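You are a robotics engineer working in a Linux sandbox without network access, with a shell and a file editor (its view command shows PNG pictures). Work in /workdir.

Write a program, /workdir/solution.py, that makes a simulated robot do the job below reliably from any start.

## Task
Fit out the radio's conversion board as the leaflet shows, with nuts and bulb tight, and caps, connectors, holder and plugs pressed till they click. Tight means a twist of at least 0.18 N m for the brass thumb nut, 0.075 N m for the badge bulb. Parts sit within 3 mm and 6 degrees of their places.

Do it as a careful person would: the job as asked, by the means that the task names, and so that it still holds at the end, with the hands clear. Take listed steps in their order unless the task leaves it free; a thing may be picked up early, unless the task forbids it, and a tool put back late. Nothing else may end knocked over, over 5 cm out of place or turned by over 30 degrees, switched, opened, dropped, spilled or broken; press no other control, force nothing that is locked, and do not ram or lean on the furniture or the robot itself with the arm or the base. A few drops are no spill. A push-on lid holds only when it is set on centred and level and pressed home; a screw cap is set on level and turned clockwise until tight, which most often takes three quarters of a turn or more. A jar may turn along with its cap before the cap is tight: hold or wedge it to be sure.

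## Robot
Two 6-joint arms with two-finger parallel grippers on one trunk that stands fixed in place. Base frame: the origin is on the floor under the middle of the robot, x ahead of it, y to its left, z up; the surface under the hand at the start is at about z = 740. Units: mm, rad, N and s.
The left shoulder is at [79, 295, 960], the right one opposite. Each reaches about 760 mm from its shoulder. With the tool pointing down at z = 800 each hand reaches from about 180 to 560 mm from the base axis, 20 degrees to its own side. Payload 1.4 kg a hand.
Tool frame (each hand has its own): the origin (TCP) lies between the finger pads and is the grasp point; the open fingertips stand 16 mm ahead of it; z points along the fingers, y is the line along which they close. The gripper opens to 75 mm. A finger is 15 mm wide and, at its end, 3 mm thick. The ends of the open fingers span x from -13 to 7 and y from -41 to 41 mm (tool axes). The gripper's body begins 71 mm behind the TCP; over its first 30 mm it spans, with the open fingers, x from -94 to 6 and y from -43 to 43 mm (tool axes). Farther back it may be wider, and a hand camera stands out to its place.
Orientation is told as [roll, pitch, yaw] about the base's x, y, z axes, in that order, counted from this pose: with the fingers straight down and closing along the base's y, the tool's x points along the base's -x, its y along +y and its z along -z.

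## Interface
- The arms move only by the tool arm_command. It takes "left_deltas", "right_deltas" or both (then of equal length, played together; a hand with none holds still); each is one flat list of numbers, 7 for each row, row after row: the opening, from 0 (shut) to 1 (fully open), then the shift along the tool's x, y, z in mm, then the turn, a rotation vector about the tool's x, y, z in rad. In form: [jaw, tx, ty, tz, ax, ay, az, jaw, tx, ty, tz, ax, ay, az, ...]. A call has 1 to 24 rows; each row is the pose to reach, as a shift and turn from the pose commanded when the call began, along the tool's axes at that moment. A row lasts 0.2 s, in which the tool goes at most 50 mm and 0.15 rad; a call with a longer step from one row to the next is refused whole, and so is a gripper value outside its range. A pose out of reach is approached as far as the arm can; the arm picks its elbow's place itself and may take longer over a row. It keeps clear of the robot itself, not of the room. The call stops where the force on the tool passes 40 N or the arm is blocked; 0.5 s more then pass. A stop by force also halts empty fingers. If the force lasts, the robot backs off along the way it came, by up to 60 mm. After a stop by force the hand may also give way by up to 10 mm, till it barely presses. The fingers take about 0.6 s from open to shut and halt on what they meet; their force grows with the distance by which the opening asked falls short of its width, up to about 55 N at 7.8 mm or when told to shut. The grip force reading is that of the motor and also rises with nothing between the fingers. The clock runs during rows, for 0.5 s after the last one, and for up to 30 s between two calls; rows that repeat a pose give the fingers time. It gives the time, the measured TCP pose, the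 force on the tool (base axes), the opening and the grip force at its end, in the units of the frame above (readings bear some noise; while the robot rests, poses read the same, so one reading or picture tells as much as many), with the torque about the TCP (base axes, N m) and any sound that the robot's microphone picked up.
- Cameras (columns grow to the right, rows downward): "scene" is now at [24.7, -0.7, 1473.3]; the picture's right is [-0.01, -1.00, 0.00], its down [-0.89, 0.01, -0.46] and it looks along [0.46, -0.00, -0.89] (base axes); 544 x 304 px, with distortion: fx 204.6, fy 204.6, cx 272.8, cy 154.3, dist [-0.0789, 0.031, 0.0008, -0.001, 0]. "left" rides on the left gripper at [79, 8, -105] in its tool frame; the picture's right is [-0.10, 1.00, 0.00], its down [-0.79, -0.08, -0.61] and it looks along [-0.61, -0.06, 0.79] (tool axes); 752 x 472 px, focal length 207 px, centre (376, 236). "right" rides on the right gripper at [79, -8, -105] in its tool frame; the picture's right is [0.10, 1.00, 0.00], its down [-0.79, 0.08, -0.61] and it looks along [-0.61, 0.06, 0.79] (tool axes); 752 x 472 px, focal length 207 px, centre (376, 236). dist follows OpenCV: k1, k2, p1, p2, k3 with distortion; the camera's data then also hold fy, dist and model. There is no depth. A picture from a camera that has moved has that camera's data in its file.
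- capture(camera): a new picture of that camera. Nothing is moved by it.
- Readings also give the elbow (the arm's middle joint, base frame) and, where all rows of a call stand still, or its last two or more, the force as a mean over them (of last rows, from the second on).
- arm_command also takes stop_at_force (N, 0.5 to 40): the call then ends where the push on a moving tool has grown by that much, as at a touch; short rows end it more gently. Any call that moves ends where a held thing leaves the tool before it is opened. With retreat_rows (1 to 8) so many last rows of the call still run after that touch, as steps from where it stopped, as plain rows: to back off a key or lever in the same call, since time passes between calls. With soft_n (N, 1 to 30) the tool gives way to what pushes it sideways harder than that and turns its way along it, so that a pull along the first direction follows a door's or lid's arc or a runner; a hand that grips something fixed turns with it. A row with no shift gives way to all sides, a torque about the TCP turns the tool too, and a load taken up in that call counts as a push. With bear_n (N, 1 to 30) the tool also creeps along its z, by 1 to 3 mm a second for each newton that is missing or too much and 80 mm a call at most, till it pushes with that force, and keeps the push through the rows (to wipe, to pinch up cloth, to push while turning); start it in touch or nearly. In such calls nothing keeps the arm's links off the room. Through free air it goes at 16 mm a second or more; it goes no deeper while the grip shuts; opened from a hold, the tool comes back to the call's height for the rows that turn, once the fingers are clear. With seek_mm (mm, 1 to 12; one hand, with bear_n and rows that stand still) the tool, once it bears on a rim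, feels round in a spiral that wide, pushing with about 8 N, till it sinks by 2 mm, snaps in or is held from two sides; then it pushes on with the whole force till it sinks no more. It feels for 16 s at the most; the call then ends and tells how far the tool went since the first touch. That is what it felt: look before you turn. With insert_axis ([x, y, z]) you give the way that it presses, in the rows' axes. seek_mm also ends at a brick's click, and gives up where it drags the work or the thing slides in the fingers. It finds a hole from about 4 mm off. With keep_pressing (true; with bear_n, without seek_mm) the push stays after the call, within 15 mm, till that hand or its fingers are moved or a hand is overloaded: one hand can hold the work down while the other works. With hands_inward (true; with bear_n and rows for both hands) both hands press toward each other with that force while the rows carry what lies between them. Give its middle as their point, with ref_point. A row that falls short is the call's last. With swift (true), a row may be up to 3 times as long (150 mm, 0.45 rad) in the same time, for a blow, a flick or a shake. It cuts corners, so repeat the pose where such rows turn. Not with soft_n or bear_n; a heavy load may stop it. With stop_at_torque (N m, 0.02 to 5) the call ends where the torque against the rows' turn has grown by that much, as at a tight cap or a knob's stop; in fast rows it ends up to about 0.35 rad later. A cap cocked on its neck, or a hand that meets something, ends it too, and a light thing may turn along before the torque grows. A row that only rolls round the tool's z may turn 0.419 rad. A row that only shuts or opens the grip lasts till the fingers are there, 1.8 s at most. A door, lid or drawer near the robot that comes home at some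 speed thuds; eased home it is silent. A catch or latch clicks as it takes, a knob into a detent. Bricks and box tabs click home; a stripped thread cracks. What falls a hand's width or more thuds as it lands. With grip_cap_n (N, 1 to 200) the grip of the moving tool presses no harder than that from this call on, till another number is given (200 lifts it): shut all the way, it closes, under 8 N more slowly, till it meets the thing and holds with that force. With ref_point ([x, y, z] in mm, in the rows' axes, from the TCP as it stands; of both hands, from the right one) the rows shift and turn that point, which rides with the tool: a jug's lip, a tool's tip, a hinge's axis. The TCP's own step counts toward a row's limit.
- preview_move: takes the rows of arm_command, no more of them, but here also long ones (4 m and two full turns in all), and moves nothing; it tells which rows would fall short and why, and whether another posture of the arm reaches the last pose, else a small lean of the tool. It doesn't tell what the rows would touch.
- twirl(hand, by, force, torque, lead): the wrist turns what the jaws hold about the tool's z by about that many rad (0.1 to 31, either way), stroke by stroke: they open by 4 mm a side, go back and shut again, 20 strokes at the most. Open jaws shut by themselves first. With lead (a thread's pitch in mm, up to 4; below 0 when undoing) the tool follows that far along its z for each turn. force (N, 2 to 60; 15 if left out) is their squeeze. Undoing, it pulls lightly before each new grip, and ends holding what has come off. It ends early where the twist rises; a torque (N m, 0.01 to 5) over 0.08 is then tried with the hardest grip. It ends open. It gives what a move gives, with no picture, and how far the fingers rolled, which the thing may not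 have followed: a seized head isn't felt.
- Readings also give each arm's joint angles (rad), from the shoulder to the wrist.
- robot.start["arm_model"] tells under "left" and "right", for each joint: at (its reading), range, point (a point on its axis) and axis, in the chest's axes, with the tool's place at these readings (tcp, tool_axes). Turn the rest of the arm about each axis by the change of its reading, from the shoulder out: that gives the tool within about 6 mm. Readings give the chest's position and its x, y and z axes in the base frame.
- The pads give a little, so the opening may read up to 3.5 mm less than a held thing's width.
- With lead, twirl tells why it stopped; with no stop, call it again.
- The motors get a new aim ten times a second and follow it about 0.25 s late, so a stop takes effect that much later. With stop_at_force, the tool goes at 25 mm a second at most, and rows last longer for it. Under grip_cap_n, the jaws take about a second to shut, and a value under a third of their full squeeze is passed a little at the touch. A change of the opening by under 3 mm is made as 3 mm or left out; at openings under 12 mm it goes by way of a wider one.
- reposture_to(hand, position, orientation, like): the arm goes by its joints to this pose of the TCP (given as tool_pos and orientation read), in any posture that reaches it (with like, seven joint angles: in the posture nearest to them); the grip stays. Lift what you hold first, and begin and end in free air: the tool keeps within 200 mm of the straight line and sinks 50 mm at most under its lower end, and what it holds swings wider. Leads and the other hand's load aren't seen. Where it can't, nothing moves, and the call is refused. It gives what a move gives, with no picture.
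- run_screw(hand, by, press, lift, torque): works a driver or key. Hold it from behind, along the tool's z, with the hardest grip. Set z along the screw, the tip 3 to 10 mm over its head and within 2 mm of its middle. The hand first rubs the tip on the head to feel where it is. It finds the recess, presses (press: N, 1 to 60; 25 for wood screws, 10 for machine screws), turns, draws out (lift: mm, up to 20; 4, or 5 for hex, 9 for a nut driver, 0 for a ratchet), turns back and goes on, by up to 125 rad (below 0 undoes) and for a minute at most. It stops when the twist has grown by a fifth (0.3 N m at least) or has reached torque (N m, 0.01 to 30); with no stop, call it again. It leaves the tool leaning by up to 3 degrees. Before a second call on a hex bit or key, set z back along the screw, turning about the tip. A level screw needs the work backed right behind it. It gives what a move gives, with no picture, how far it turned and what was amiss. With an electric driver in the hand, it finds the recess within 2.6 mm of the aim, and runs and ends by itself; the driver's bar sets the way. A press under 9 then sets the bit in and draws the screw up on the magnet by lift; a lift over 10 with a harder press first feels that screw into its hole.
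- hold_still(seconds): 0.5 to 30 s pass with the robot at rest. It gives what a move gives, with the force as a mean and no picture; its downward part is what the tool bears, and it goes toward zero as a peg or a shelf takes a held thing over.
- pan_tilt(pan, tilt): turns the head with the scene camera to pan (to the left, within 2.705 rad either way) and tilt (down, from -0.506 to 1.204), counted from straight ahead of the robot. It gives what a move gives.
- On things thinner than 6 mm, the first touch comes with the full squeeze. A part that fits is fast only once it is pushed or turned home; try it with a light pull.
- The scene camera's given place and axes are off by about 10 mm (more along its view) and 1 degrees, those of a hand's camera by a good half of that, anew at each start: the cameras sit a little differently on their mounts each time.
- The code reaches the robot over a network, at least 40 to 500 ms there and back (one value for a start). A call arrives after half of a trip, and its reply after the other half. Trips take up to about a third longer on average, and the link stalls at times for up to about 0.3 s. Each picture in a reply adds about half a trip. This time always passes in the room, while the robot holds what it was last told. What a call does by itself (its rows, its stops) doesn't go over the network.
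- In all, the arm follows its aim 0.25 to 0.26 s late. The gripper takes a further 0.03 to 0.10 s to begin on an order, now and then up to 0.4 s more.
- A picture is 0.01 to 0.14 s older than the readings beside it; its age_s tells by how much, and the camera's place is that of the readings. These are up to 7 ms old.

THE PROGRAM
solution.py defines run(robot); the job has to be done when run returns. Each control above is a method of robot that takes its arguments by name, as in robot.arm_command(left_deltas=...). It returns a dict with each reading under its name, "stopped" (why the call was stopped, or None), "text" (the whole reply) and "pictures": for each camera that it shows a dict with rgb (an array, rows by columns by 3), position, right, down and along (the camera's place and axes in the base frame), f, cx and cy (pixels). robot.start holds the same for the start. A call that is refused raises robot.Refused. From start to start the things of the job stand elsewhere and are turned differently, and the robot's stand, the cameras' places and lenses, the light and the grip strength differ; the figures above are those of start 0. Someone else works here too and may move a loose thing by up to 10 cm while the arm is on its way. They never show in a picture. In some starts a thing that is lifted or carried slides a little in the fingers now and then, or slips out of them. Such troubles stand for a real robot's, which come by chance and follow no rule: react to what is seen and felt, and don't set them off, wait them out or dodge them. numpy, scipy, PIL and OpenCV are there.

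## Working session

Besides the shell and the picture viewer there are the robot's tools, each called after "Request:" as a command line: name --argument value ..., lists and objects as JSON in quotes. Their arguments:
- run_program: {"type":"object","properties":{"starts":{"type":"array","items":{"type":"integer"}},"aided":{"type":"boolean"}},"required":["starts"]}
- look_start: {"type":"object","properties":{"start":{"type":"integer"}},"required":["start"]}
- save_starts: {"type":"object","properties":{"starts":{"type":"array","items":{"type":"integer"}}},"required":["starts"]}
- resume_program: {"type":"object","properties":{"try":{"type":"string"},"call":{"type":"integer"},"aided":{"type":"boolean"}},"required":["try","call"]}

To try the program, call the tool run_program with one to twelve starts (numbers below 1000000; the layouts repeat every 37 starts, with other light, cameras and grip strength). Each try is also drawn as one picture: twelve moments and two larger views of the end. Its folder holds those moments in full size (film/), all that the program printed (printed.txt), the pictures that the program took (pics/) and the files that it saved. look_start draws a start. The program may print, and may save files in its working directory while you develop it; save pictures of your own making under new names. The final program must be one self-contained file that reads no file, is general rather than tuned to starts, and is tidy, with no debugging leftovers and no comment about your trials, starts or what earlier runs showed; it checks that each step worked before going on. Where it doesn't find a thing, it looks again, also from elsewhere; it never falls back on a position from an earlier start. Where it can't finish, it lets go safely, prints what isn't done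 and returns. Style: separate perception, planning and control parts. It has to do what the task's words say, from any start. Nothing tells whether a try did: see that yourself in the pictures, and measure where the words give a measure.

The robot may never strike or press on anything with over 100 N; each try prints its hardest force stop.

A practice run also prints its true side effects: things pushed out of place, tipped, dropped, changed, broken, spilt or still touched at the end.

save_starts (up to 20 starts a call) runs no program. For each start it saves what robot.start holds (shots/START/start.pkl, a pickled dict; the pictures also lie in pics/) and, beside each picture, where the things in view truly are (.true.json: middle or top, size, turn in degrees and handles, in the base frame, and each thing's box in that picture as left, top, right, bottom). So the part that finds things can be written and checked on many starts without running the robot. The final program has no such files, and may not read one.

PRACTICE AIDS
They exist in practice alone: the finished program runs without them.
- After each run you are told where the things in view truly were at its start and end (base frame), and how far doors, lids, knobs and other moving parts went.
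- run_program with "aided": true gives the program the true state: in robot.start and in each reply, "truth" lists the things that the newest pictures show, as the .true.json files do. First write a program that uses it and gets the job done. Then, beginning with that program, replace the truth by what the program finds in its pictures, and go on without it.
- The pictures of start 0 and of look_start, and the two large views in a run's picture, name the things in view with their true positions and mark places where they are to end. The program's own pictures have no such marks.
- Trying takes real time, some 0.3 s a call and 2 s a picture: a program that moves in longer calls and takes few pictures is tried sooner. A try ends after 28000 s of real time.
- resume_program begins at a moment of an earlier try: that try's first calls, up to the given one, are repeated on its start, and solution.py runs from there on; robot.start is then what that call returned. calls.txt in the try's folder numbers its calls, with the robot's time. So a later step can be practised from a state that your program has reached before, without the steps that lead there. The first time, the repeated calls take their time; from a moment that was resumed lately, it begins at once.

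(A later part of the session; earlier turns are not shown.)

```bash
cd /workdir; wc -l src/*.py; cat src/f_planning.py
```

```text
   135 src/a_geometry.py
   354 src/b_models.py
   211 src/c_belief.py
   384 src/d_vision.py
   369 src/e_scene.py
   554 src/f_planning.py
   139 src/g_control.py
   402 src/h_skills.py
   281 src/i_job.py
  2829 total
# ======================================================================================
# Planning
# ======================================================================================

class Trouble(Exception):
    """A step did not go as planned; it may be tried again."""
    tool = None     # the tool pose that is to blame, if the hand did not get there


YAWS, TILTS = np.arange(24) * 15 * DEG, np.arange(-60, 71, 5) * DEG
PICK_PLAY, RELEASE_PLAY, STROKE_PLAY = 14.0, 7.0, 10.0  # how much wider than the part the fingers open
STROKE_STEP = 7.5 * DEG
BEST_TILT = -8 * DEG    # the camera sees little of a place when it is tilted down toward the bench


@dataclass
class Grasps:
    """All ways to hold a kind: the tool's pose in the part's frame, width and cost."""
    tool: np.ndarray
    width: np.ndarray
    cost: np.ndarray


@cache
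def distance_to(kind):
    """A function that looks up how far points in a kind's frame are from it."""
    step, low = max(kind.radius / 60, 0.8), kind.low - 15
    last = np.ceil((kind.high + 15 - low) / step).astype(int)
    grid = low + step * np.moveaxis(np.indices(last + 1), 0, -1)
    field = reduce(np.minimum, (s.distance(grid) for s in kind.solids if s.bulky))

    def distance(points):
        cells = np.moveaxis((points - low) / step, -1, 0)
        inside = np.array([c.clip(0, n) for c, n in zip(cells, last)])
        return ndimage.map_coordinates(field, inside, order=1) + step * norm(cells - inside, axis=0)

    return distance


def room_round(kind, tools, balls):
    """For each tool pose in a part's frame, how far its balls stay from the part."""
    return (distance_to(kind)(apply(tools, balls[:, :3])) - balls[:, 3]).min(-1)


@cache
def grasps_of(kind):
    found = []
    for grip in kind.grips:
        balls = gripper_balls(grip.width + RELEASE_PLAY)
        for depth in np.arange(grip.depth, 14.1, 2)[:3]:
            for yaw in (np.array([0, 180]) + 90 * (grip.axis == "x")) * DEG:
                R = tool_axes(yaw, np.arange(-180, 180, 5) * DEG)
                tools = pose(R, grip.point - depth * R[:, :, 2])
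                cost = 0.04 * (depth - grip.depth) + 0.005 * abs(grip.point[0])
                found += [(tool, grip.width, cost) for tool in tools[room_round(kind, tools, balls) > 1]]
    return Grasps(*map(np.array, zip(*found)))


def in_line(kind, M, tool, gap):
    """The pose into which the fingers have turned a part that lay at M, going by their gap."""
    for grip in kind.grips:
        axis, closing = M[:3, "xy".index(grip.axis)], tool[:3, 1]
        if abs(grip.width - gap) < 4 and abs(axis[2]) < 0.5:
            turn = Rotation.align_vectors(closing * np.sign(axis @ closing), axis)[0].as_rotvec()
            return twist(np.r_[0, 0, 0, turn], apply(tool, (0, 0, 10))) @ M
    return M


def spins(kind, M):
    """The poses in which a thing is the same as at M."""
    turns = kind.turns or (len(YAWS) if abs(M[2, 2]) > 0.7 else 1)
    return M @ pose(rot("z", np.arange(turns) * 2 * np.pi / turns))


def leans_of(kind):
    """Poses, from its place, in which a part may be let go there: level or leaning on an edge."""
    angles = np.arange(-kind.lean, kind.lean + 0.01, 5 * DEG)
    edges = np.outer(-np.sign(angles.round(3)), (0, kind.high[1] - 3, 0))
    R = rot("x", angles)
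    return pose(R, edges * (1 - 0.45 * abs(angles))[:, None] - (R @ edges[..., None])[..., 0])


def aligned(kind, M, like):
    """Of the poses in which a thing is the same as at M, the one next to `like`."""
    R = M[:3, :3].T @ like[:3, :3]
    spin = np.arctan2(R[1, 0] - R[0, 1], R[0, 0] + R[1, 1])
    if kind.turns:
        spin = np.round(spin * kind.turns / (2 * np.pi)) * 2 * np.pi / kind.turns
    return M @ pose(rot("z", spin))


def tilt_of(R):
    return np.arctan2(-R[..., 2, 0], -R[..., 2, 2])


def lowest(tools, balls):
    return (tools[..., 2, :3] @ balls[:, :3].T - balls[:, 3]).min(-1) + tools[..., 2, 3]


def line(A, B, step=12.0):
    """Poses on the straight way from A to B, without A."""
    move = untwist(B @ inv(A), A[:3, 3])
    n = int(max(norm(move[:3]), 200 * norm(move[3:])) / step) + 1
    return np.array([twist(move * (i + 1) / n, A[:3, 3]) @ A for i in range(n)])


def through(corners):
    """Poses on the straight ways from corner to corner."""
    return np.vstack([line(A, B) for A, B in zip(corners, corners[1:])])


@dataclass
class Leg:
    """One pick and place; `start` and `end` are poses of the part."""
    arm: Arm
    start: np.ndarray
    grasp: np.ndarray           # the tool's pose in the part's frame
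    gap: float                  # of the open fingers
    width: float = None         # of the part between them; None if that will show only then
    end: np.ndarray = None
    lean: np.ndarray = None     # if the end is the part's place: its pose there when it is let go
    trailing: bool = False      # whether the part's cord lay stretched out behind it


class RimSearch:
    """Where an opening lies from where it was seen, given the spots at which it was missed."""
    SPOTS = np.mgrid[-6:6.1:0.5, -6:6.1:0.5].reshape(2, -1).T

    def __init__(self, capture, doubt):
        self.capture, self.aim = capture, np.zeros(2)
        self.odds = (1 + (self.SPOTS @ inv(1.5 * doubt + 0.8 * np.eye(2)) * self.SPOTS).sum(1) / 6) ** -4

    def _catches(self, at):
        return np.exp(-(norm(self.SPOTS - at, axis=-1) / self.capture) ** 3)

    def missed(self, at):
        self.odds *= 1 - 0.85 * self._catches(at)
        self.aim = self.SPOTS[(self._catches(self.SPOTS[:, None]) @ self.odds).argmax()]


class Planner:
    """Finds grasps, regrasps, viewpoints and paths in a scene."""
    FAR = 20.0                      # clearances are not told apart beyond this
    HOISTED = (0.15, 1.35, 1.4)     # shoulder, elbow and wrist with the hand raised high

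    def __init__(self, scene):
        self.scene, self.arms = scene, list(scene.arms.values())
        self.dice, self.setbacks = np.random.default_rng(0), []     # tool poses at which a step failed
        self.reserved = []      # kinds that count as standing on the board
        self.overlooked = []    # parts that count as gone
        self.booked = {}        # parts, and the poses in which room is kept for them on the mat

    def blur(self, shape):
        """Noise for costs, so that a way which has failed is not taken again and again."""
        return 0.15 * len(self.setbacks) * self.dice.random(shape)

    # ---- what the arms can do

    def clearance(self, tools, balls, but=()):
        """For each tool pose, how far the balls that it carries stay from all things."""
        x, y, z = centres = (tools[:, :3, :3] @ balls[:, :3].T + tools[:, :3, 3:]).swapaxes(0, 1).astype("f4")
        body = np.minimum(np.maximum(x - TRUNK_FRONT, z - TRUNK_TOP),
                          np.hypot(x - shoulder(1)[0], abs(y) - shoulder(1)[1]) - SHOULDER_RADIUS)
        room = np.minimum(0.6 * (np.minimum(body, self.scene.wall - x) - balls[:, 3]).min(1), self.FAR)
        top = np.where(x > self.scene.leaflet.pose[0, 3] - 80, LEAFLET.high[2], 105)
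        which, ball = np.nonzero(z - balls[:, 3] < TABLE + top + self.FAR)
        points, radii = centres[:, which, ball], balls[ball, 3].astype("f4")
        obstacles = [(t.kind, t.pose) for t in self.scene.things if t not in [*but, *self.overlooked] and not t.held]
        for kind, M in obstacles + [(kind, self.scene.board.pose) for kind in self.reserved]:
            corners, close = apply(M, kind.corners), np.arange(len(radii))
            for k in (1, 0, 2):
                beyond = abs(points[k, close] - (corners[:, k].min() + corners[:, k].max()) / 2)
                close = close[beyond - radii[close] < np.ptp(corners[:, k]) / 2 + self.FAR]
            local = apply(inv(M), points[:, close].T)
            np.minimum.at(room, which[close], distance_to(kind)(local) - radii[close])
        return room

    def costs(self, tools, gap, lift=0.0, but=(), margin=1.5, floor=TABLE + 1.0, spare=0.03):
        """How awkward each tool pose is for either arm; infinite where it cannot be taken."""
        balls = gripper_balls(gap)
        room = np.array([np.minimum(arm.reach(tools)[1], arm.reach(shifted(tools, lift * UP))[1])
                         for arm in self.arms])
        usable = (room.max(0) > spare) & (lowest(tools, balls) > floor)
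        free = np.zeros(len(tools))
        free[usable] = self.clearance(tools[usable], balls, but)
        cost = 0.6 * np.exp(-np.maximum(free - margin, 0) / 2.5)
        cost = cost + 0.4 * np.exp(-np.maximum(room, -0.1) / 0.1) + 1.5 * np.exp(-np.maximum(room, 0) / 0.035)
        for M in self.setbacks:
            cost += np.exp(-(((tools - M)[:, :3] / (0.7, 0.7, 0.7, 60)) ** 2).sum((1, 2)))
        return np.where((room > spare) & usable & (free > margin), cost, np.inf)

    def can_take(self, arm, tool, width, thing):
        """Whether the arm reaches a pose with the thing, and its fingers have room there."""
        balls = gripper_balls(width)
        return (arm.reach(tool)[1] > -0.05 and lowest(tool, balls) > TABLE - 8
                and self.clearance(tool[None], balls, [thing])[0] > -3)

    def hemmed_in(self, thing, fittings):
        """Whether a part can hardly be taken, or will be harder to take with the fittings in place."""
        grasps, loose = grasps_of(thing.kind), [t for t in self.scene.parts if t.loose]
        tools = (spins(thing.kind, squared(thing))[:, None] @ grasps.tool).reshape(-1, 4, 4)
        tools = tools[(abs(tools[:, 2, 1]) < 0.1) & (abs(tilt_of(tools)) < 61 * DEG)]
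        costs = []
        for self.reserved in (fittings, self.reserved):
            cost = self.costs(tools, grasps.width.min() + PICK_PLAY, 30, loose, 5) + 0.5 * tilt_of(tools) ** 2
            costs.append(cost.min(initial=np.inf))
        return not costs[0] < costs[1] + 0.3

    # ---- getting a part from where it lies to its place

    def _holds(self, thing, tools, extra, play, lift, tilt_cost):
        """Of tool poses by choice and grasp: for each arm and grasp the least cost and its choice."""
        grasps = grasps_of(thing.kind)
        cost = np.full((2,) + tools.shape[:2], np.inf)
        level = (abs(tools[..., 2, 1]) < 0.36) & (abs(tilt_of(tools)) < TILTS[-1])
        for width in set(grasps.width):
            some = level & (grasps.width == width)
            cost[:, some] = np.maximum(*[self.costs(tools[some], width + p, lift, [thing]) for p in (0, play)])
        steep = np.maximum(abs(tilt_of(tools)) - 35 * DEG, 0) / (15 * DEG)
        cost += tilt_cost * (((tilt_of(tools) - BEST_TILT) / (45 * DEG)) ** 2 + 2 * steep ** 2) + extra
        return cost.min(1), cost.argmin(1)

    def _room_on_mat(self, thing):
        """For each cell of the mat, how far it is from anything but the thing."""
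        scene, gone = self.scene, [thing, *self.overlooked]
        bare = reduce(np.logical_or, [scene.footprint(t.kind, t.pose, 10) for t in gone if t.loose], scene.mat.copy())
        for other in scene.things:
            if other not in gone:
                bare &= ~scene.footprint(other.kind, other.pose, 3)
            if other not in gone and other in self.booked:
                bare &= ~scene.footprint(other.kind, self.booked[other], 25)
        bare &= abs(scene.CELLS[..., 1] - scene.board.pose[1, 3]) < 440
        bare &= (scene.CELLS[..., 0] > TRUNK_FRONT + 60) | (abs(scene.CELLS[..., 1]) > 200)
        if thing.kind is PLUG:
            root, outward = scene.cord_root
            cords = scene.CELLS - root[:2]
            bare &= (norm(cords, axis=-1) < CORD_LENGTH) & (norm(cords, axis=-1) > 40) & (cords @ outward[:2] > 0)
        elif thing.kind in AFTER_SUPPLY:
            bare &= ~scene.footprint(CORD_ARCH, scene.board.pose, 30)
        return ndimage.distance_transform_edt(np.pad(bare, 1))[1:-1, 1:-1] * scene.CELL

    def _room_at(self, room, xy):
        cells = (xy - self.scene.CELLS[0, 0]) / self.scene.CELL
        return ndimage.map_coordinates(room, np.moveaxis(cells, -1, 0), order=1)

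    def _free_spots(self, thing, axes):
        """Spots on the bare mat, and by spot, axes and yaw the cost of laying the thing there."""
        scene, kind, room = self.scene, thing.kind, self._room_on_mat(thing)
        near = np.min([norm(scene.CELLS - shoulder(arm.side)[:2], axis=-1) for arm in self.arms], axis=0) < 660
        spots, left = [], room * near
        while left.max() > min((kind.high - kind.low)[:2]) / 2 + 14:
            spots.append(scene.CELLS[np.unravel_index(left.argmax(), left.shape)])
            left[norm(scene.CELLS - spots[-1], axis=-1) < 45] = 0
        spots = np.reshape(spots, (-1, 2))
        poses = kind.resting(rot("z", YAWS) @ axes[:, None], (0, 0))
        gaps = self._room_at(room, spots[:, None, None, None] + apply(poses, kind.hull)[..., :2]).min(-1)
        return spots, np.where(gaps > 9, np.exp(-gaps / 8), np.inf) + self._cord_cost(kind, spots, poses)

    def _cord_cost(self, kind, spots, poses):
        """By spot and pose: the supply should neither come down on its plug nor trail it across
        the board, the plug should hold the cord stretched out, and other parts keep out of its lane."""
        scene = self.scene
        if kind in AFTER_SUPPLY and CORD_ARCH not in self.reserved:
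            gaps = scene.off_lane(spots[:, None, None, None] + apply(poses, kind.hull)[..., :2]).min(-1)
            return 1.5 * np.exp(-np.maximum(gaps, 0) / 12)
        if kind is SUPPLY:
            trail = scene.last_seen(PLUG)[:2, 3] - spots[:, None, None] - apply(poses, CORD_ROOT)[..., :2]
            ways = np.linspace(scene.last_seen(SUPPLY)[:3, 3], spots @ np.eye(2, 3), 5)[1:]
            return (1.5 * np.maximum((unit(trail) * poses[..., :2, 0]).sum(-1) + 0.1, 0)
                    + 0.8 * scene.on_board(ways).any(0)[:, None, None])
        if kind is not PLUG:
            return 0.0
        root = scene.cord_root[0][:2]
        cords = root + np.linspace(0, 1, 15)[:, None, None] * (spots - root)
        cost = np.maximum(170 - norm(spots - root, axis=1), 0) / 200 * bool(scene.loose(NUT))
        for part in scene.loose(BAR) + scene.loose(NUT):
            cost += np.exp(-np.maximum(norm(cords - part.middle[:2], axis=-1).min(0) - part.kind.radius, 0) / 25)
        return cost[:, None, None] + 0.8 * (1 + (unit(spots - root)[:, None, None] * poses[..., :2, 2]).sum(-1))

    def has_room_for(self, thing):
        return np.isfinite(self._free_spots(thing, thing.pose[None, :3, :3])[1]).any()

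    @staticmethod
    def _layings(kind):
        """Axes in which a part may be let go on the mat, with the rest that it then takes."""
        rests = [R for R in kind.rests if R is kind.rests[0] or R is UPRIGHT]
        layings = [(R, k, 0.0) for k, R in enumerate(rests)]
< truncated lines 299-327 >
... (goals @ leans)[:, None] @ grasps.tool, 3 * abs(leans[:, 2, 1:2]), RELEASE_PLAY,
                               kind.entry + kind.approach, kind.tilt_cost)
        if np.isinf(put.min()):
            raise Trouble(f"the place of the {kind.name} is out of reach")
        own = 1 + grasps.cost + self.blur(pick.shape)
        onward = put
        if np.isfinite(pick.min()) and (pick + own + put).min() > put.min() + 2.2:
            rests, axes, settles, risk = self._layings(kind)
            spots, stop = self._stopovers(thing, axes)
            for _ in range(3):
                value = (stop[:, :, :rests] + (own + onward).astype("f4")[:, None, None, None]).min((0, 4))
                if not kind.turns:
                    upright = axes[:rests, 2, 2] > 0.9
                    value[:, upright] = value[:, upright].min(-1, keepdims=True)
                via = stop + (value[:, settles] + risk[:, None]).astype("f4")[..., None]
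                onward = np.minimum(put, via.min((1, 2, 3), initial=np.inf))
        total = pick + own + onward
        a, g = np.unravel_index(total.argmin(), total.shape)
        if np.isinf(total[a, g]):
            return self.haul(thing)
        width = grasps.width[g]
        leg = Leg(self.arms[a], starts[start[a, g]], grasps.tool[g], width + PICK_PLAY, width, goals[end[a, g]])
        if put[a, g] <= onward[a, g]:
            leg.lean = leans[end[a, g]]
        else:
            spot, laying, yaw = np.unravel_index(via[a, ..., g].argmin(), via.shape[1:4])
            leg.end = kind.resting(rot("z", YAWS[yaw]) @ axes[laying], spots[spot])
        return leg

    def leg_with_room(self, thing, goal):
        """The next leg as if the smaller parts were gone, and those of them that lie where it ends."""
        small = [t for t in self.scene.parts if t.loose and t.kind.grips and t.kind.radius < thing.kind.radius]
        try:
            self.overlooked = small
            leg = self.next_leg(thing, goal)
        finally:
            self.overlooked = []
        if leg.end is None:
            return leg, []
        self.booked[thing] = leg.end
        needed, hand = self.scene.footprint(thing.kind, leg.end, 12), gripper_balls(leg.gap)
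        return leg, [t for t in small if (needed & self.scene.footprint(t.kind, t.pose, 0)).any()
                     or room_round(t.kind, inv(t.pose) @ np.array([leg.start, leg.end]) @ leg.grasp, hand).min() < 4]

    def haul(self, thing):
        """A leg that pinches a part at any angle at all, only to bring it within easy reach."""
        level = tool_axes(np.arange(0, 360, 5)[:, None] * DEG, np.r_[-40:34:10, 34:60:2] * DEG).reshape(-1, 3, 3)
        best = np.inf, None
        for lean in np.r_[0, 8, 16, 22:45:4] * DEG:
            if best[0] > 4 * np.sin(lean) ** 2 + 1.2:
                axes = (level @ rot("x", np.unique([-lean, lean]))[:, None]).reshape(-1, 3, 3)
                best = min(best, self._pinch(thing, axes), key=lambda pair: pair[0])
        if best[1] is None:
            raise Trouble(f"the {thing.kind.name} is out of reach")
        return best[1]

    def _pinch(self, thing, R):
        """The cost and the leg of the best pinch with the tool's axes among R."""
        kind, start, width = thing.kind, squared(thing), min(grip.width for grip in thing.kind.grips)
        ideal = np.array([pose(R, apply(start, grip.point) - grip.depth * R[:, :, 2]) for grip in kind.grips])
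        shallow, short = -(13 - kind.grips[0].depth) * R[:, :, 2], -np.clip(kind.radius / 4, 3.5, 12) * R[:, :, 2] * (1, 1, 0)
        tools = np.array([shifted(ideal, by) for by in (0, shallow, shallow + short)])
        some = np.max([arm.reach(tools)[1] for arm in self.arms], axis=0) > -0.03
        some[some] = room_round(kind, inv(start) @ tools[some], gripper_balls(FULL_GAP)[::12]) > 1
        tools, ideal = tools[some], np.broadcast_to(ideal, tools.shape)[some]
        best = np.inf, None
        for gap in np.linspace(width + PICK_PLAY, FULL_GAP, 5):
            balls = gripper_balls(gap)
            lift = TABLE + np.maximum(1.2 - 3 * abs(tools[:, 2, 1]) - lowest(tools, gripper_balls(width)),
                                      -5 - lowest(tools, balls))
            lifted = shifted(tools, np.outer(np.clip(lift, 0, 5), UP))
            room = room_round(kind, inv(start) @ lifted, balls)
            bite = distance_to(kind)(apply(inv(start) @ lifted, PAD_POINTS)).min(1)
            good = (room > 1) & (lift < 5.2) & (bite < 0.65 * distance_to(kind)(np.array([kind.grips[0].point])))
            fits = lifted[good]
            cost = (self.costs(fits, gap, 25, [thing], -2, TABLE - 5.5, -0.03) + 2 * np.exp(-room[good] / 3) + gap / 100
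                    + 0.3 * tilt_of(fits) ** 2 + 4 * fits[:, 2, 1] ** 2 + self.blur((2, len(fits)))
                    + 0.03 * norm(fits - ideal[good], axis=(1, 2)) + 0.3 * np.maximum(bite[good] + 5, 0)
                    + bool(kind.turns) * kind.radius / 15 * (1 - abs(fits[:, :3, 1] @ start[:3, :3]).max(1)))
            if cost.min(initial=np.inf) < best[0]:
                a, k = np.unravel_index(cost.argmin(), cost.shape)
                best = cost.min(), Leg(self.arms[a], start, inv(start) @ fits[k], gap)
        return best

    def drag(self, thing):
        """An arm, and the poses between which the back of a shut finger draws a far part nearer;
        None where there is no room for that."""
        R = tool_axes(np.arange(-60, 61, 5)[:, None] * DEG, np.arange(50, 66, 2.5) * DEG).reshape(-1, 3, 3)
        R = (R @ rot("z", np.array([[-90], [90]]) * DEG)).reshape(-1, 3, 3)
        outward, corners = unit(R[:, :, 2] * (1, 1, 0)), apply(thing.pose, thing.kind.corners) - thing.middle
        height, shares = corners[:, 2].max() - 5, np.linspace(0.2, 1, 6)[:, None]
        beyond = (corners[corners[:, 2] > height] @ outward.T).max(0) + 9
        tips = thing.middle + height * UP + (shares * beyond)[..., None] * outward
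        firsts = pose(R, tips - R @ (0.5, 0, FINGER[0, 0]))
        for way in (45, 30, 18):
            ends = [M.reshape(-1, 4, 4) for M in (firsts, shifted(firsts, -way * outward))]
            cost = np.maximum(*[self.costs(tools, 0, 25, [thing], 0.8, TABLE + 2, -0.01) for tools in ends])
            cost += (-2 * R[:, 2, 2] - 3 * shares).ravel() + self.blur(cost.shape)
            a, k = np.unravel_index(cost.argmin(), cost.shape)
            if np.isfinite(cost[a, k]):
                return self.arms[a], ends[0][k], ends[1][k]
        return None

    def resting_place(self, thing, leg):
        """Where a held part can be laid as it lay, within easy reach; at worst where it came from."""
        start, arm = leg.start, leg.arm
        spots, crowding = self._free_spots(thing, start[None, :3, :3])
        ends = thing.kind.resting(rot("z", YAWS) @ start[:3, :3], spots[:, None]).reshape(-1, 4, 4)
        cost = self.costs(ends @ leg.grasp, leg.width + PICK_PLAY, 30, [thing], 3, TABLE - 6)[self.arms.index(arm)]
        cost += np.maximum(norm(ends[:, :2, 3] - shoulder(arm.side)[:2], axis=1) - 430, 0) / 150
        cost -= 0.5 * (thing.kind is SUPPLY) * ends[:, :3, 0] @ self.scene.board.pose[:3, 0]
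        cost -= 1.5 * (thing.kind is PLUG) * ends[:, :3, 2] @ start[:3, 2]     # or the cord winds round a finger
        cost += 2 * crowding.ravel() + norm(ends[:, :3, 3] - start[:3, 3], axis=1) / 1000 + self.blur(cost.shape)
        return start if np.isinf(cost.min(initial=np.inf)) else ends[cost.argmin()]

    # ---- working on a part that is in its place

    def stroke(self, thing, seat):
        """An arm, the tool's poses in the seat's frame for one clockwise stroke, and the width."""
        grasps = grasps_of(thing.kind)
        tilts = tilt_of(grasps.tool)
        some = np.flatnonzero((abs(tilts) < 61 * DEG) & (grasps.tool[:, 1, 1] > 0.9))
        tools = pose(rot("z", -np.arange(0, 2 * np.pi - 0.01, STROKE_STEP)))[:, None] @ grasps.tool[some]
        width = grasps.width[0]
        cost = np.maximum(*[self.costs(seat @ tools.reshape(-1, 4, 4), width + play, 12, [thing])
                            for play in (0, STROKE_PLAY)]).reshape((2,) + tools.shape[:2])
        own = grasps.cost[some] + 0.5 * tilts[some] ** 2 + self.blur((2, 1, len(some)))
        best = np.inf, None
        for steps in (18, 15, 12, 9, 7, 5, 3, 2):
            total = sum(np.roll(cost, -k, 1) for k in range(steps + 1)) / (steps + 1) + own + 8 / steps
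            a, first, g = np.unravel_index(total.argmin(), total.shape)
            if total[a, first, g] < best[0]:
                best = total[a, first, g], (self.arms[a], np.roll(tools[:, g], -first, 0)[:steps + 1], width)
        if best[1] is None:
            raise Trouble(f"no way to turn the {thing.kind.name}")
        return best[1]

    def poke(self, thing, seat):
        """An arm, the tool's pose in the seat's frame with its shut fingers on top of the part,
        and the point of the tool that touches."""
        R = tool_axes(YAWS[:, None], TILTS).reshape(-1, 3, 3)
        tips = np.array([(FINGER_FRONT, 0, FINGER[0, 0]), (FINGER[0, 1], 0, FINGER[0, 0])])
        points = np.exp(-(R[:, 2] @ tips.T)) @ tips / np.exp(-(R[:, 2] @ tips.T)).sum(1, keepdims=True)
        tools = pose(R, thing.kind.high[2] * UP - (R @ points[..., None])[..., 0])
        cost = self.costs(seat @ tools, 0, 30, [thing]) + tilt_of(R) ** 2 + self.blur((2, len(R)))
        a, k = np.unravel_index(cost.argmin(), cost.shape)
        if np.isinf(cost[a, k]):
            raise Trouble(f"no way to press on the {thing.kind.name}")
        return self.arms[a], tools[k], points[k]

    # ---- looking and travelling

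    def viewpoint(self, point, distance, arm=None, sight=-UP):
        """An arm and a tool pose from which its camera sees the point along about `sight`."""
        rays = unit(np.array([(x, 0, 1) for x in (-0.3, -0.1, 0.05)]))
        R = tool_axes(YAWS[:, None], np.arange(-20, 51, 10) * DEG).reshape(-1, 1, 3, 3)
        reaches = np.array([1, 1.15, 1.35, 1.7, 2.2])[:, None, None]
        looks = (R @ rays[..., None])[..., 0] + 0 * reaches[..., None]
        tools = pose(R, point - looks * distance * reaches[..., None] - R @ CAMERA_AT).reshape(-1, 4, 4)
        cost = self.costs(tools, FULL_GAP, margin=12, floor=TABLE + 25)
        cost += (1.5 * np.log(reaches) + 1.5 * (1 - looks @ sight) + 0.15 * (rays[:, 0] + 0.3)).ravel()
        cost += self.blur(cost.shape)
        for row, other in zip(cost, self.arms):
            row += 0.06 * norm(other.reach(tools)[0] - other.q, axis=1) + (np.inf if arm not in (None, other) else 0)
        sights = apply(tools, CAMERA_AT) - point
        bodies = [t.body for t in self.scene.things if norm(t.middle - point) > 5]
        cost += 2.0 * (cast(point + 6 * UP, unit(sights), bodies)[0] < norm(sights, axis=1))
        a, k = np.unravel_index(cost.argmin(), cost.shape)
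        if np.isinf(cost[a, k]):
            raise Trouble("there is no viewpoint")
        return self.arms[a], tools[k]

    @staticmethod
    def raised(arm, M, balls, level):
        """M lifted till all balls are over the level, and drawn into reach if need be."""
        return arm.within_reach(shifted(M, max(level - lowest(M, balls), 0) * UP))

    def _way_up(self, arm, M, balls, level, back):
        """From M out from under the trunk's ledge, up to the level, and by at most `back`
        toward the front of the leaflet: the corners of that way."""
        x, _, z = apply(M, balls[:, :3]).T
        out = shifted(M, ((TRUNK_FRONT + 18 - x + balls[:, 3])[z < TRUNK_TOP].max(initial=0), 0, 0))
        top = self.raised(arm, out, balls, level)
        return M, out, top, shifted(top, (np.clip(self.scene.leaflet.pose[0, 3] - 40 - top[0, 3], -back, 0), 0, 0))

    def path(self, arm, target, balls):
        """Readings that lead the tool up, across over everything, and down to the target."""
        ends = np.array([arm.pose, target])
        tightest = min(self.clearance(ends, balls).min(), 8) - 1
        for back, level in product((0, 180), TABLE + np.array([45, 75, 110, 150, 200, 260])):
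            up, down = ways = np.array([self._way_up(arm, M, balls, level, back) for M in ends])
            if arm.reach(ways[:, 2:])[1].min() < 0:
                continue
            q0, q1 = (arm.joints_for(way[-1]) for way in ways)
            across = np.linspace(q0, q1, int(abs(q1 - q0).max() / 0.03) + 2)[1:]
            tools = np.array([arm.pose_at(q) for q in across])
            if (lowest(tools, balls).min() > TABLE + 40
                    and self.clearance(tools, balls).min() > (14 if level < TABLE + 150 else tightest)
                    and all(self.clearance(through(way[2:]), balls).min() > tightest - 2 for way in ways if back)):
                return [*map(arm.joints_for, through(up)), *across, *map(arm.joints_for, through(down[::-1]))]
        raise Trouble("no free path")

    def lead_in(self, arm, target, balls, supply, trailing):
        """Readings that take the supply to a spot from which its cord will trail behind it to
        the target, or None where it will anyway. Across the board the cord has to hang free."""
        here, there = supply.pose, target @ supply.local
        outward = -unit(there[:3, 0] * (1, 1, 0))
        crossing = (there[:3, 3] - here[:3, 3]) @ outward > 40 and self.scene.on_board((here + there)[:3, 3] / 2)
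        straight = trailing and here[:3, 0] @ there[:3, 0] > 0.65 and not self.setbacks
        if not crossing and (straight or not self.scene.on_board(there[:3, 3])):
            return None
        heights = (250, 215, 180, 145) if crossing else (65, 80, 100)
        angles, ranks = (a.ravel() for a in np.meshgrid(np.arange(-90, 91, 15) * DEG, range(len(heights))))
        root, ways = apply(there, CORD_ROOT), rot("z", angles) @ outward
        tools = shifted(target, 160 * ways - 35 * outward + np.outer(TABLE + np.take(heights, ranks) - root[2], UP))
        cords = root + np.array([110, 140, 170])[:, None, None] * ways
        cost = np.exp(-self._room_at(self._room_on_mat(supply), cords[..., :2]) / 15).sum(0) * crossing
        cost += 0.3 * angles ** 2 + 0.35 * ranks + 2 * self.blur(cost.shape)
        cost += 9 * (arm.reach(tools)[1] < 0.01) + 9 * (self.clearance(tools, balls) < 12)
        if cost.min() > 8:
            return None
        if not crossing:
            return self.path(arm, tools[cost.argmin()], balls)
        up = [*map(arm.joints_for, line(arm.pose, self.raised(arm, arm.pose, balls, TABLE + 110)))]
        down = arm.joints_for(tools[cost.argmin()])
        return [*up, *(np.r_[q[0], self.HOISTED, q[4:]] for q in (up[-1], down)), down]


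def is_far(thing):
    """Whether a part lies beyond where fingers can close on it safely."""
    return stretch_to(thing.middle) > 686


def squared(thing):
    """The pose of a thing with its small errors of lean taken out."""
    M = settled(thing.kind, thing.pose)
    return shifted(M, thing.middle - apply(M, thing.kind.middle))
```

```bash
cd /workdir; cat src/g_control.py
```

```text
# ======================================================================================
# Control: one hand
# ======================================================================================

class Hand:
    """Drives one arm so that its true tool, not its command, goes where it is sent."""
    STIFFNESS = np.array([370, 370, 370, 16, 16, 16]) * 1e3     # of the joints, N mm / rad
    ROW_SHIFT, ROW_TURN, ROWS = 42.0, 0.125, 22

    def __init__(self, robot, scene, arm):
        self.robot, self.scene, self.arm = robot, scene, arm
        self.aim, self.jaw, self.parked = self.told, 1.0, False
        self.held, self.leg = None, None
        self.force, self.moment, self.clicks = np.zeros(3), np.zeros(3), 0

    @property
    def told(self):
        return chain(self.arm.side, self.arm.q)[0]

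    @property
    def balls(self):
        own = gripper_balls(max(self.arm.gap, self.jaw * FULL_GAP))
        if self.held is None:
            return own
        points = apply(self.held.local, self.held.kind.hull)
        return np.vstack([own, np.c_[points, np.zeros(len(points))]])

    @property
    def parking(self):
        return pose(tool_axes(0.7 * self.arm.side, 0.12), (285, 480 * self.arm.side, 1000))

    @property
    def bears(self):
        """Whether the tool rests on something."""
        return self.force[2] > 7

    def grips(self, width):
        return self.jaw == 0 and max(width - 4.5, 4) < self.arm.gap < width + 1.5

    def _listen(self, reply):
        for sounds in re.findall("heard:(.*)", reply["text"]):
            self.clicks += len(re.findall("snap|click", sounds)) - sounds.count("pop")
        return reply

    def look(self):
        name = self.arm.name
        return self.scene.view_from(self.arm, self._listen(self.robot.capture(camera=name))["pictures"][name])

    def _send(self, aims, **options):
        """One call, a row for each aim. Tells whether a torque that was waited for ended it."""
        arm, rows = self.arm, []
        for aim in aims:
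            rows += [self.jaw, *untwist(inv(self.aim) @ aim)]
        try:
            reply = self._listen(self.robot.arm_command(**{arm.name + "_deltas": list(map(float, rows))}, **options))
        except self.robot.Refused as refusal:
            raise Trouble(f"move refused: {refusal}")
        self.force = np.array(reply.get(arm.name + "_mean force", reply[arm.name + "_force"]))
        self.moment = np.array(reply[arm.name + "_moment"])
        arm.moved_to(arm.told_pose(reply), self.force)
        arm.gap, self.parked = reply[arm.name + "_finger_gap"], False
        behind = "short by" in reply["text"] and norm((self.told - aims[-1])[:3, 3]) > 35 and not self.bears
        self.aim = self.told if reply["stopped"] or behind else aims[-1]
        if behind:
            raise Trouble("the arm falls short")
        if reply["stopped"] and "torque grew" not in reply["stopped"]:
            raise Trouble(f"move stopped: {reply['stopped']}")
        return bool(reply["stopped"])

    def follow(self, readings, pace=1.0, trust=0.6, **options):
        """Runs through joint readings, easing in and out. The share `trust` of what the
        tool then falls short is made up for in all later moves."""
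        readings = np.array([solve_joints(self.arm.side, self.aim)[0], *readings])
        tools = np.array([chain(self.arm.side, q)[0] for q in readings])
        steps = np.array([untwist(D) for D in inv(tools[:-1]) @ tools[1:]])
        rows = np.maximum(norm(steps[:, :3], axis=1) / self.ROW_SHIFT, norm(steps[:, 3:], axis=1) / self.ROW_TURN)
        along = np.r_[0, np.cumsum(np.maximum(rows, abs(np.diff(readings, axis=0)).max(1) / 0.2) + 1e-6)] / pace
        speeds = np.ones(int(along[-1] + 2.3) if along[-1] > 0.3 else 1)
        speeds[[0, -1]] = 0.5, 0.2
        at = np.cumsum(speeds) / speeds.sum() * along[-1]
        route = np.array([np.interp(at, along, joint) for joint in readings.T]).T
        for part in np.array_split(route, (len(route) - 1) // self.ROWS + 1):
            if self._send([chain(self.arm.side, q)[0] for q in part], **options):
                return True
        self.aim = self.aim @ twist(trust * (not self.bears) * untwist(inv(self.aim) @ self.told))
        return False

    def _pushing(self, q, push, point=(0, 0, 0)):
        """The aim with which the soft joints, held at q, push down at a point of the tool frame."""
        tool, points, axes = chain(self.arm.side, q)
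        return q + push * (np.cross(apply(tool, point) - points, -UP) * axes).sum(1) / self.STIFFNESS

    def trace(self, tools, pace, trust=0.0, push=0.0, **options):
        return self.follow([self._pushing(self.arm.joints_for(M), push) for M in tools], pace, trust, **options)

    def glide(self, target, pace=0.5, trust=0.6):
        """Takes the tool straight to the target."""
        self.trace(line(self.arm.pose, target), pace, trust)

    def rise(self, height, pace=0.4):
        """Lifts the tool, as straight as the arm's reach allows."""
        self.glide(self.arm.within_reach(shifted(self.arm.pose, height * UP)), pace)

    def withdraw(self, way):
        """Draws the open fingers back from a part, and up."""
        M = self.arm.pose
        self.glide(self.arm.within_reach(shifted(M, 16 * UP - way * M[:3, 2])), 0.4)

    def settle(self, target, point=(0, 0, 0), tolerance=1.1):
        """Comes down on the target, and hops till a point of the tool frame is within the
        tolerance. Always arriving from above keeps the joints' friction the same.
        Where it rests on something, it aims a little higher."""
        for _ in range(4):
            if self.bears:
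                target = shifted(target, 1.5 * UP)
            elif norm((apply(target, point) - apply(self.arm.pose, point)) * (1, 1, 0.7)) < tolerance:
                break
            self.trace([shifted(target, 5 * UP), target], 0.12, 0.6)

    def press(self, point, way, limit=28.0):
        """Pushes down at a point of the tool frame, harder and harder, till a click is heard
        or the tool has gone that way; then it eases off. True after a click."""
        q, clicks, floor = solve_joints(self.arm.side, self.aim)[0], self.clicks, self.arm.pose[2, 3] - way
        for push in np.arange(6, 2.2 * limit, 5):
            self._send([chain(self.arm.side, self._pushing(q, f, point))[0] for f in (push - 2.5, push, push, push)])
            if self.clicks > clicks or self.force[2] > limit or self.arm.pose[2, 3] < floor:
                break
        self.trace([self.arm.pose], 0.4)
        return self.clicks > clicks

    def open(self, gap):
        self.jaw = min(gap / FULL_GAP, 1.0)
        self._send([self.aim], grip_cap_n=200)

    def close(self, force):
        self.jaw = 0.0
        self._send([self.aim] * 2, grip_cap_n=force)
```

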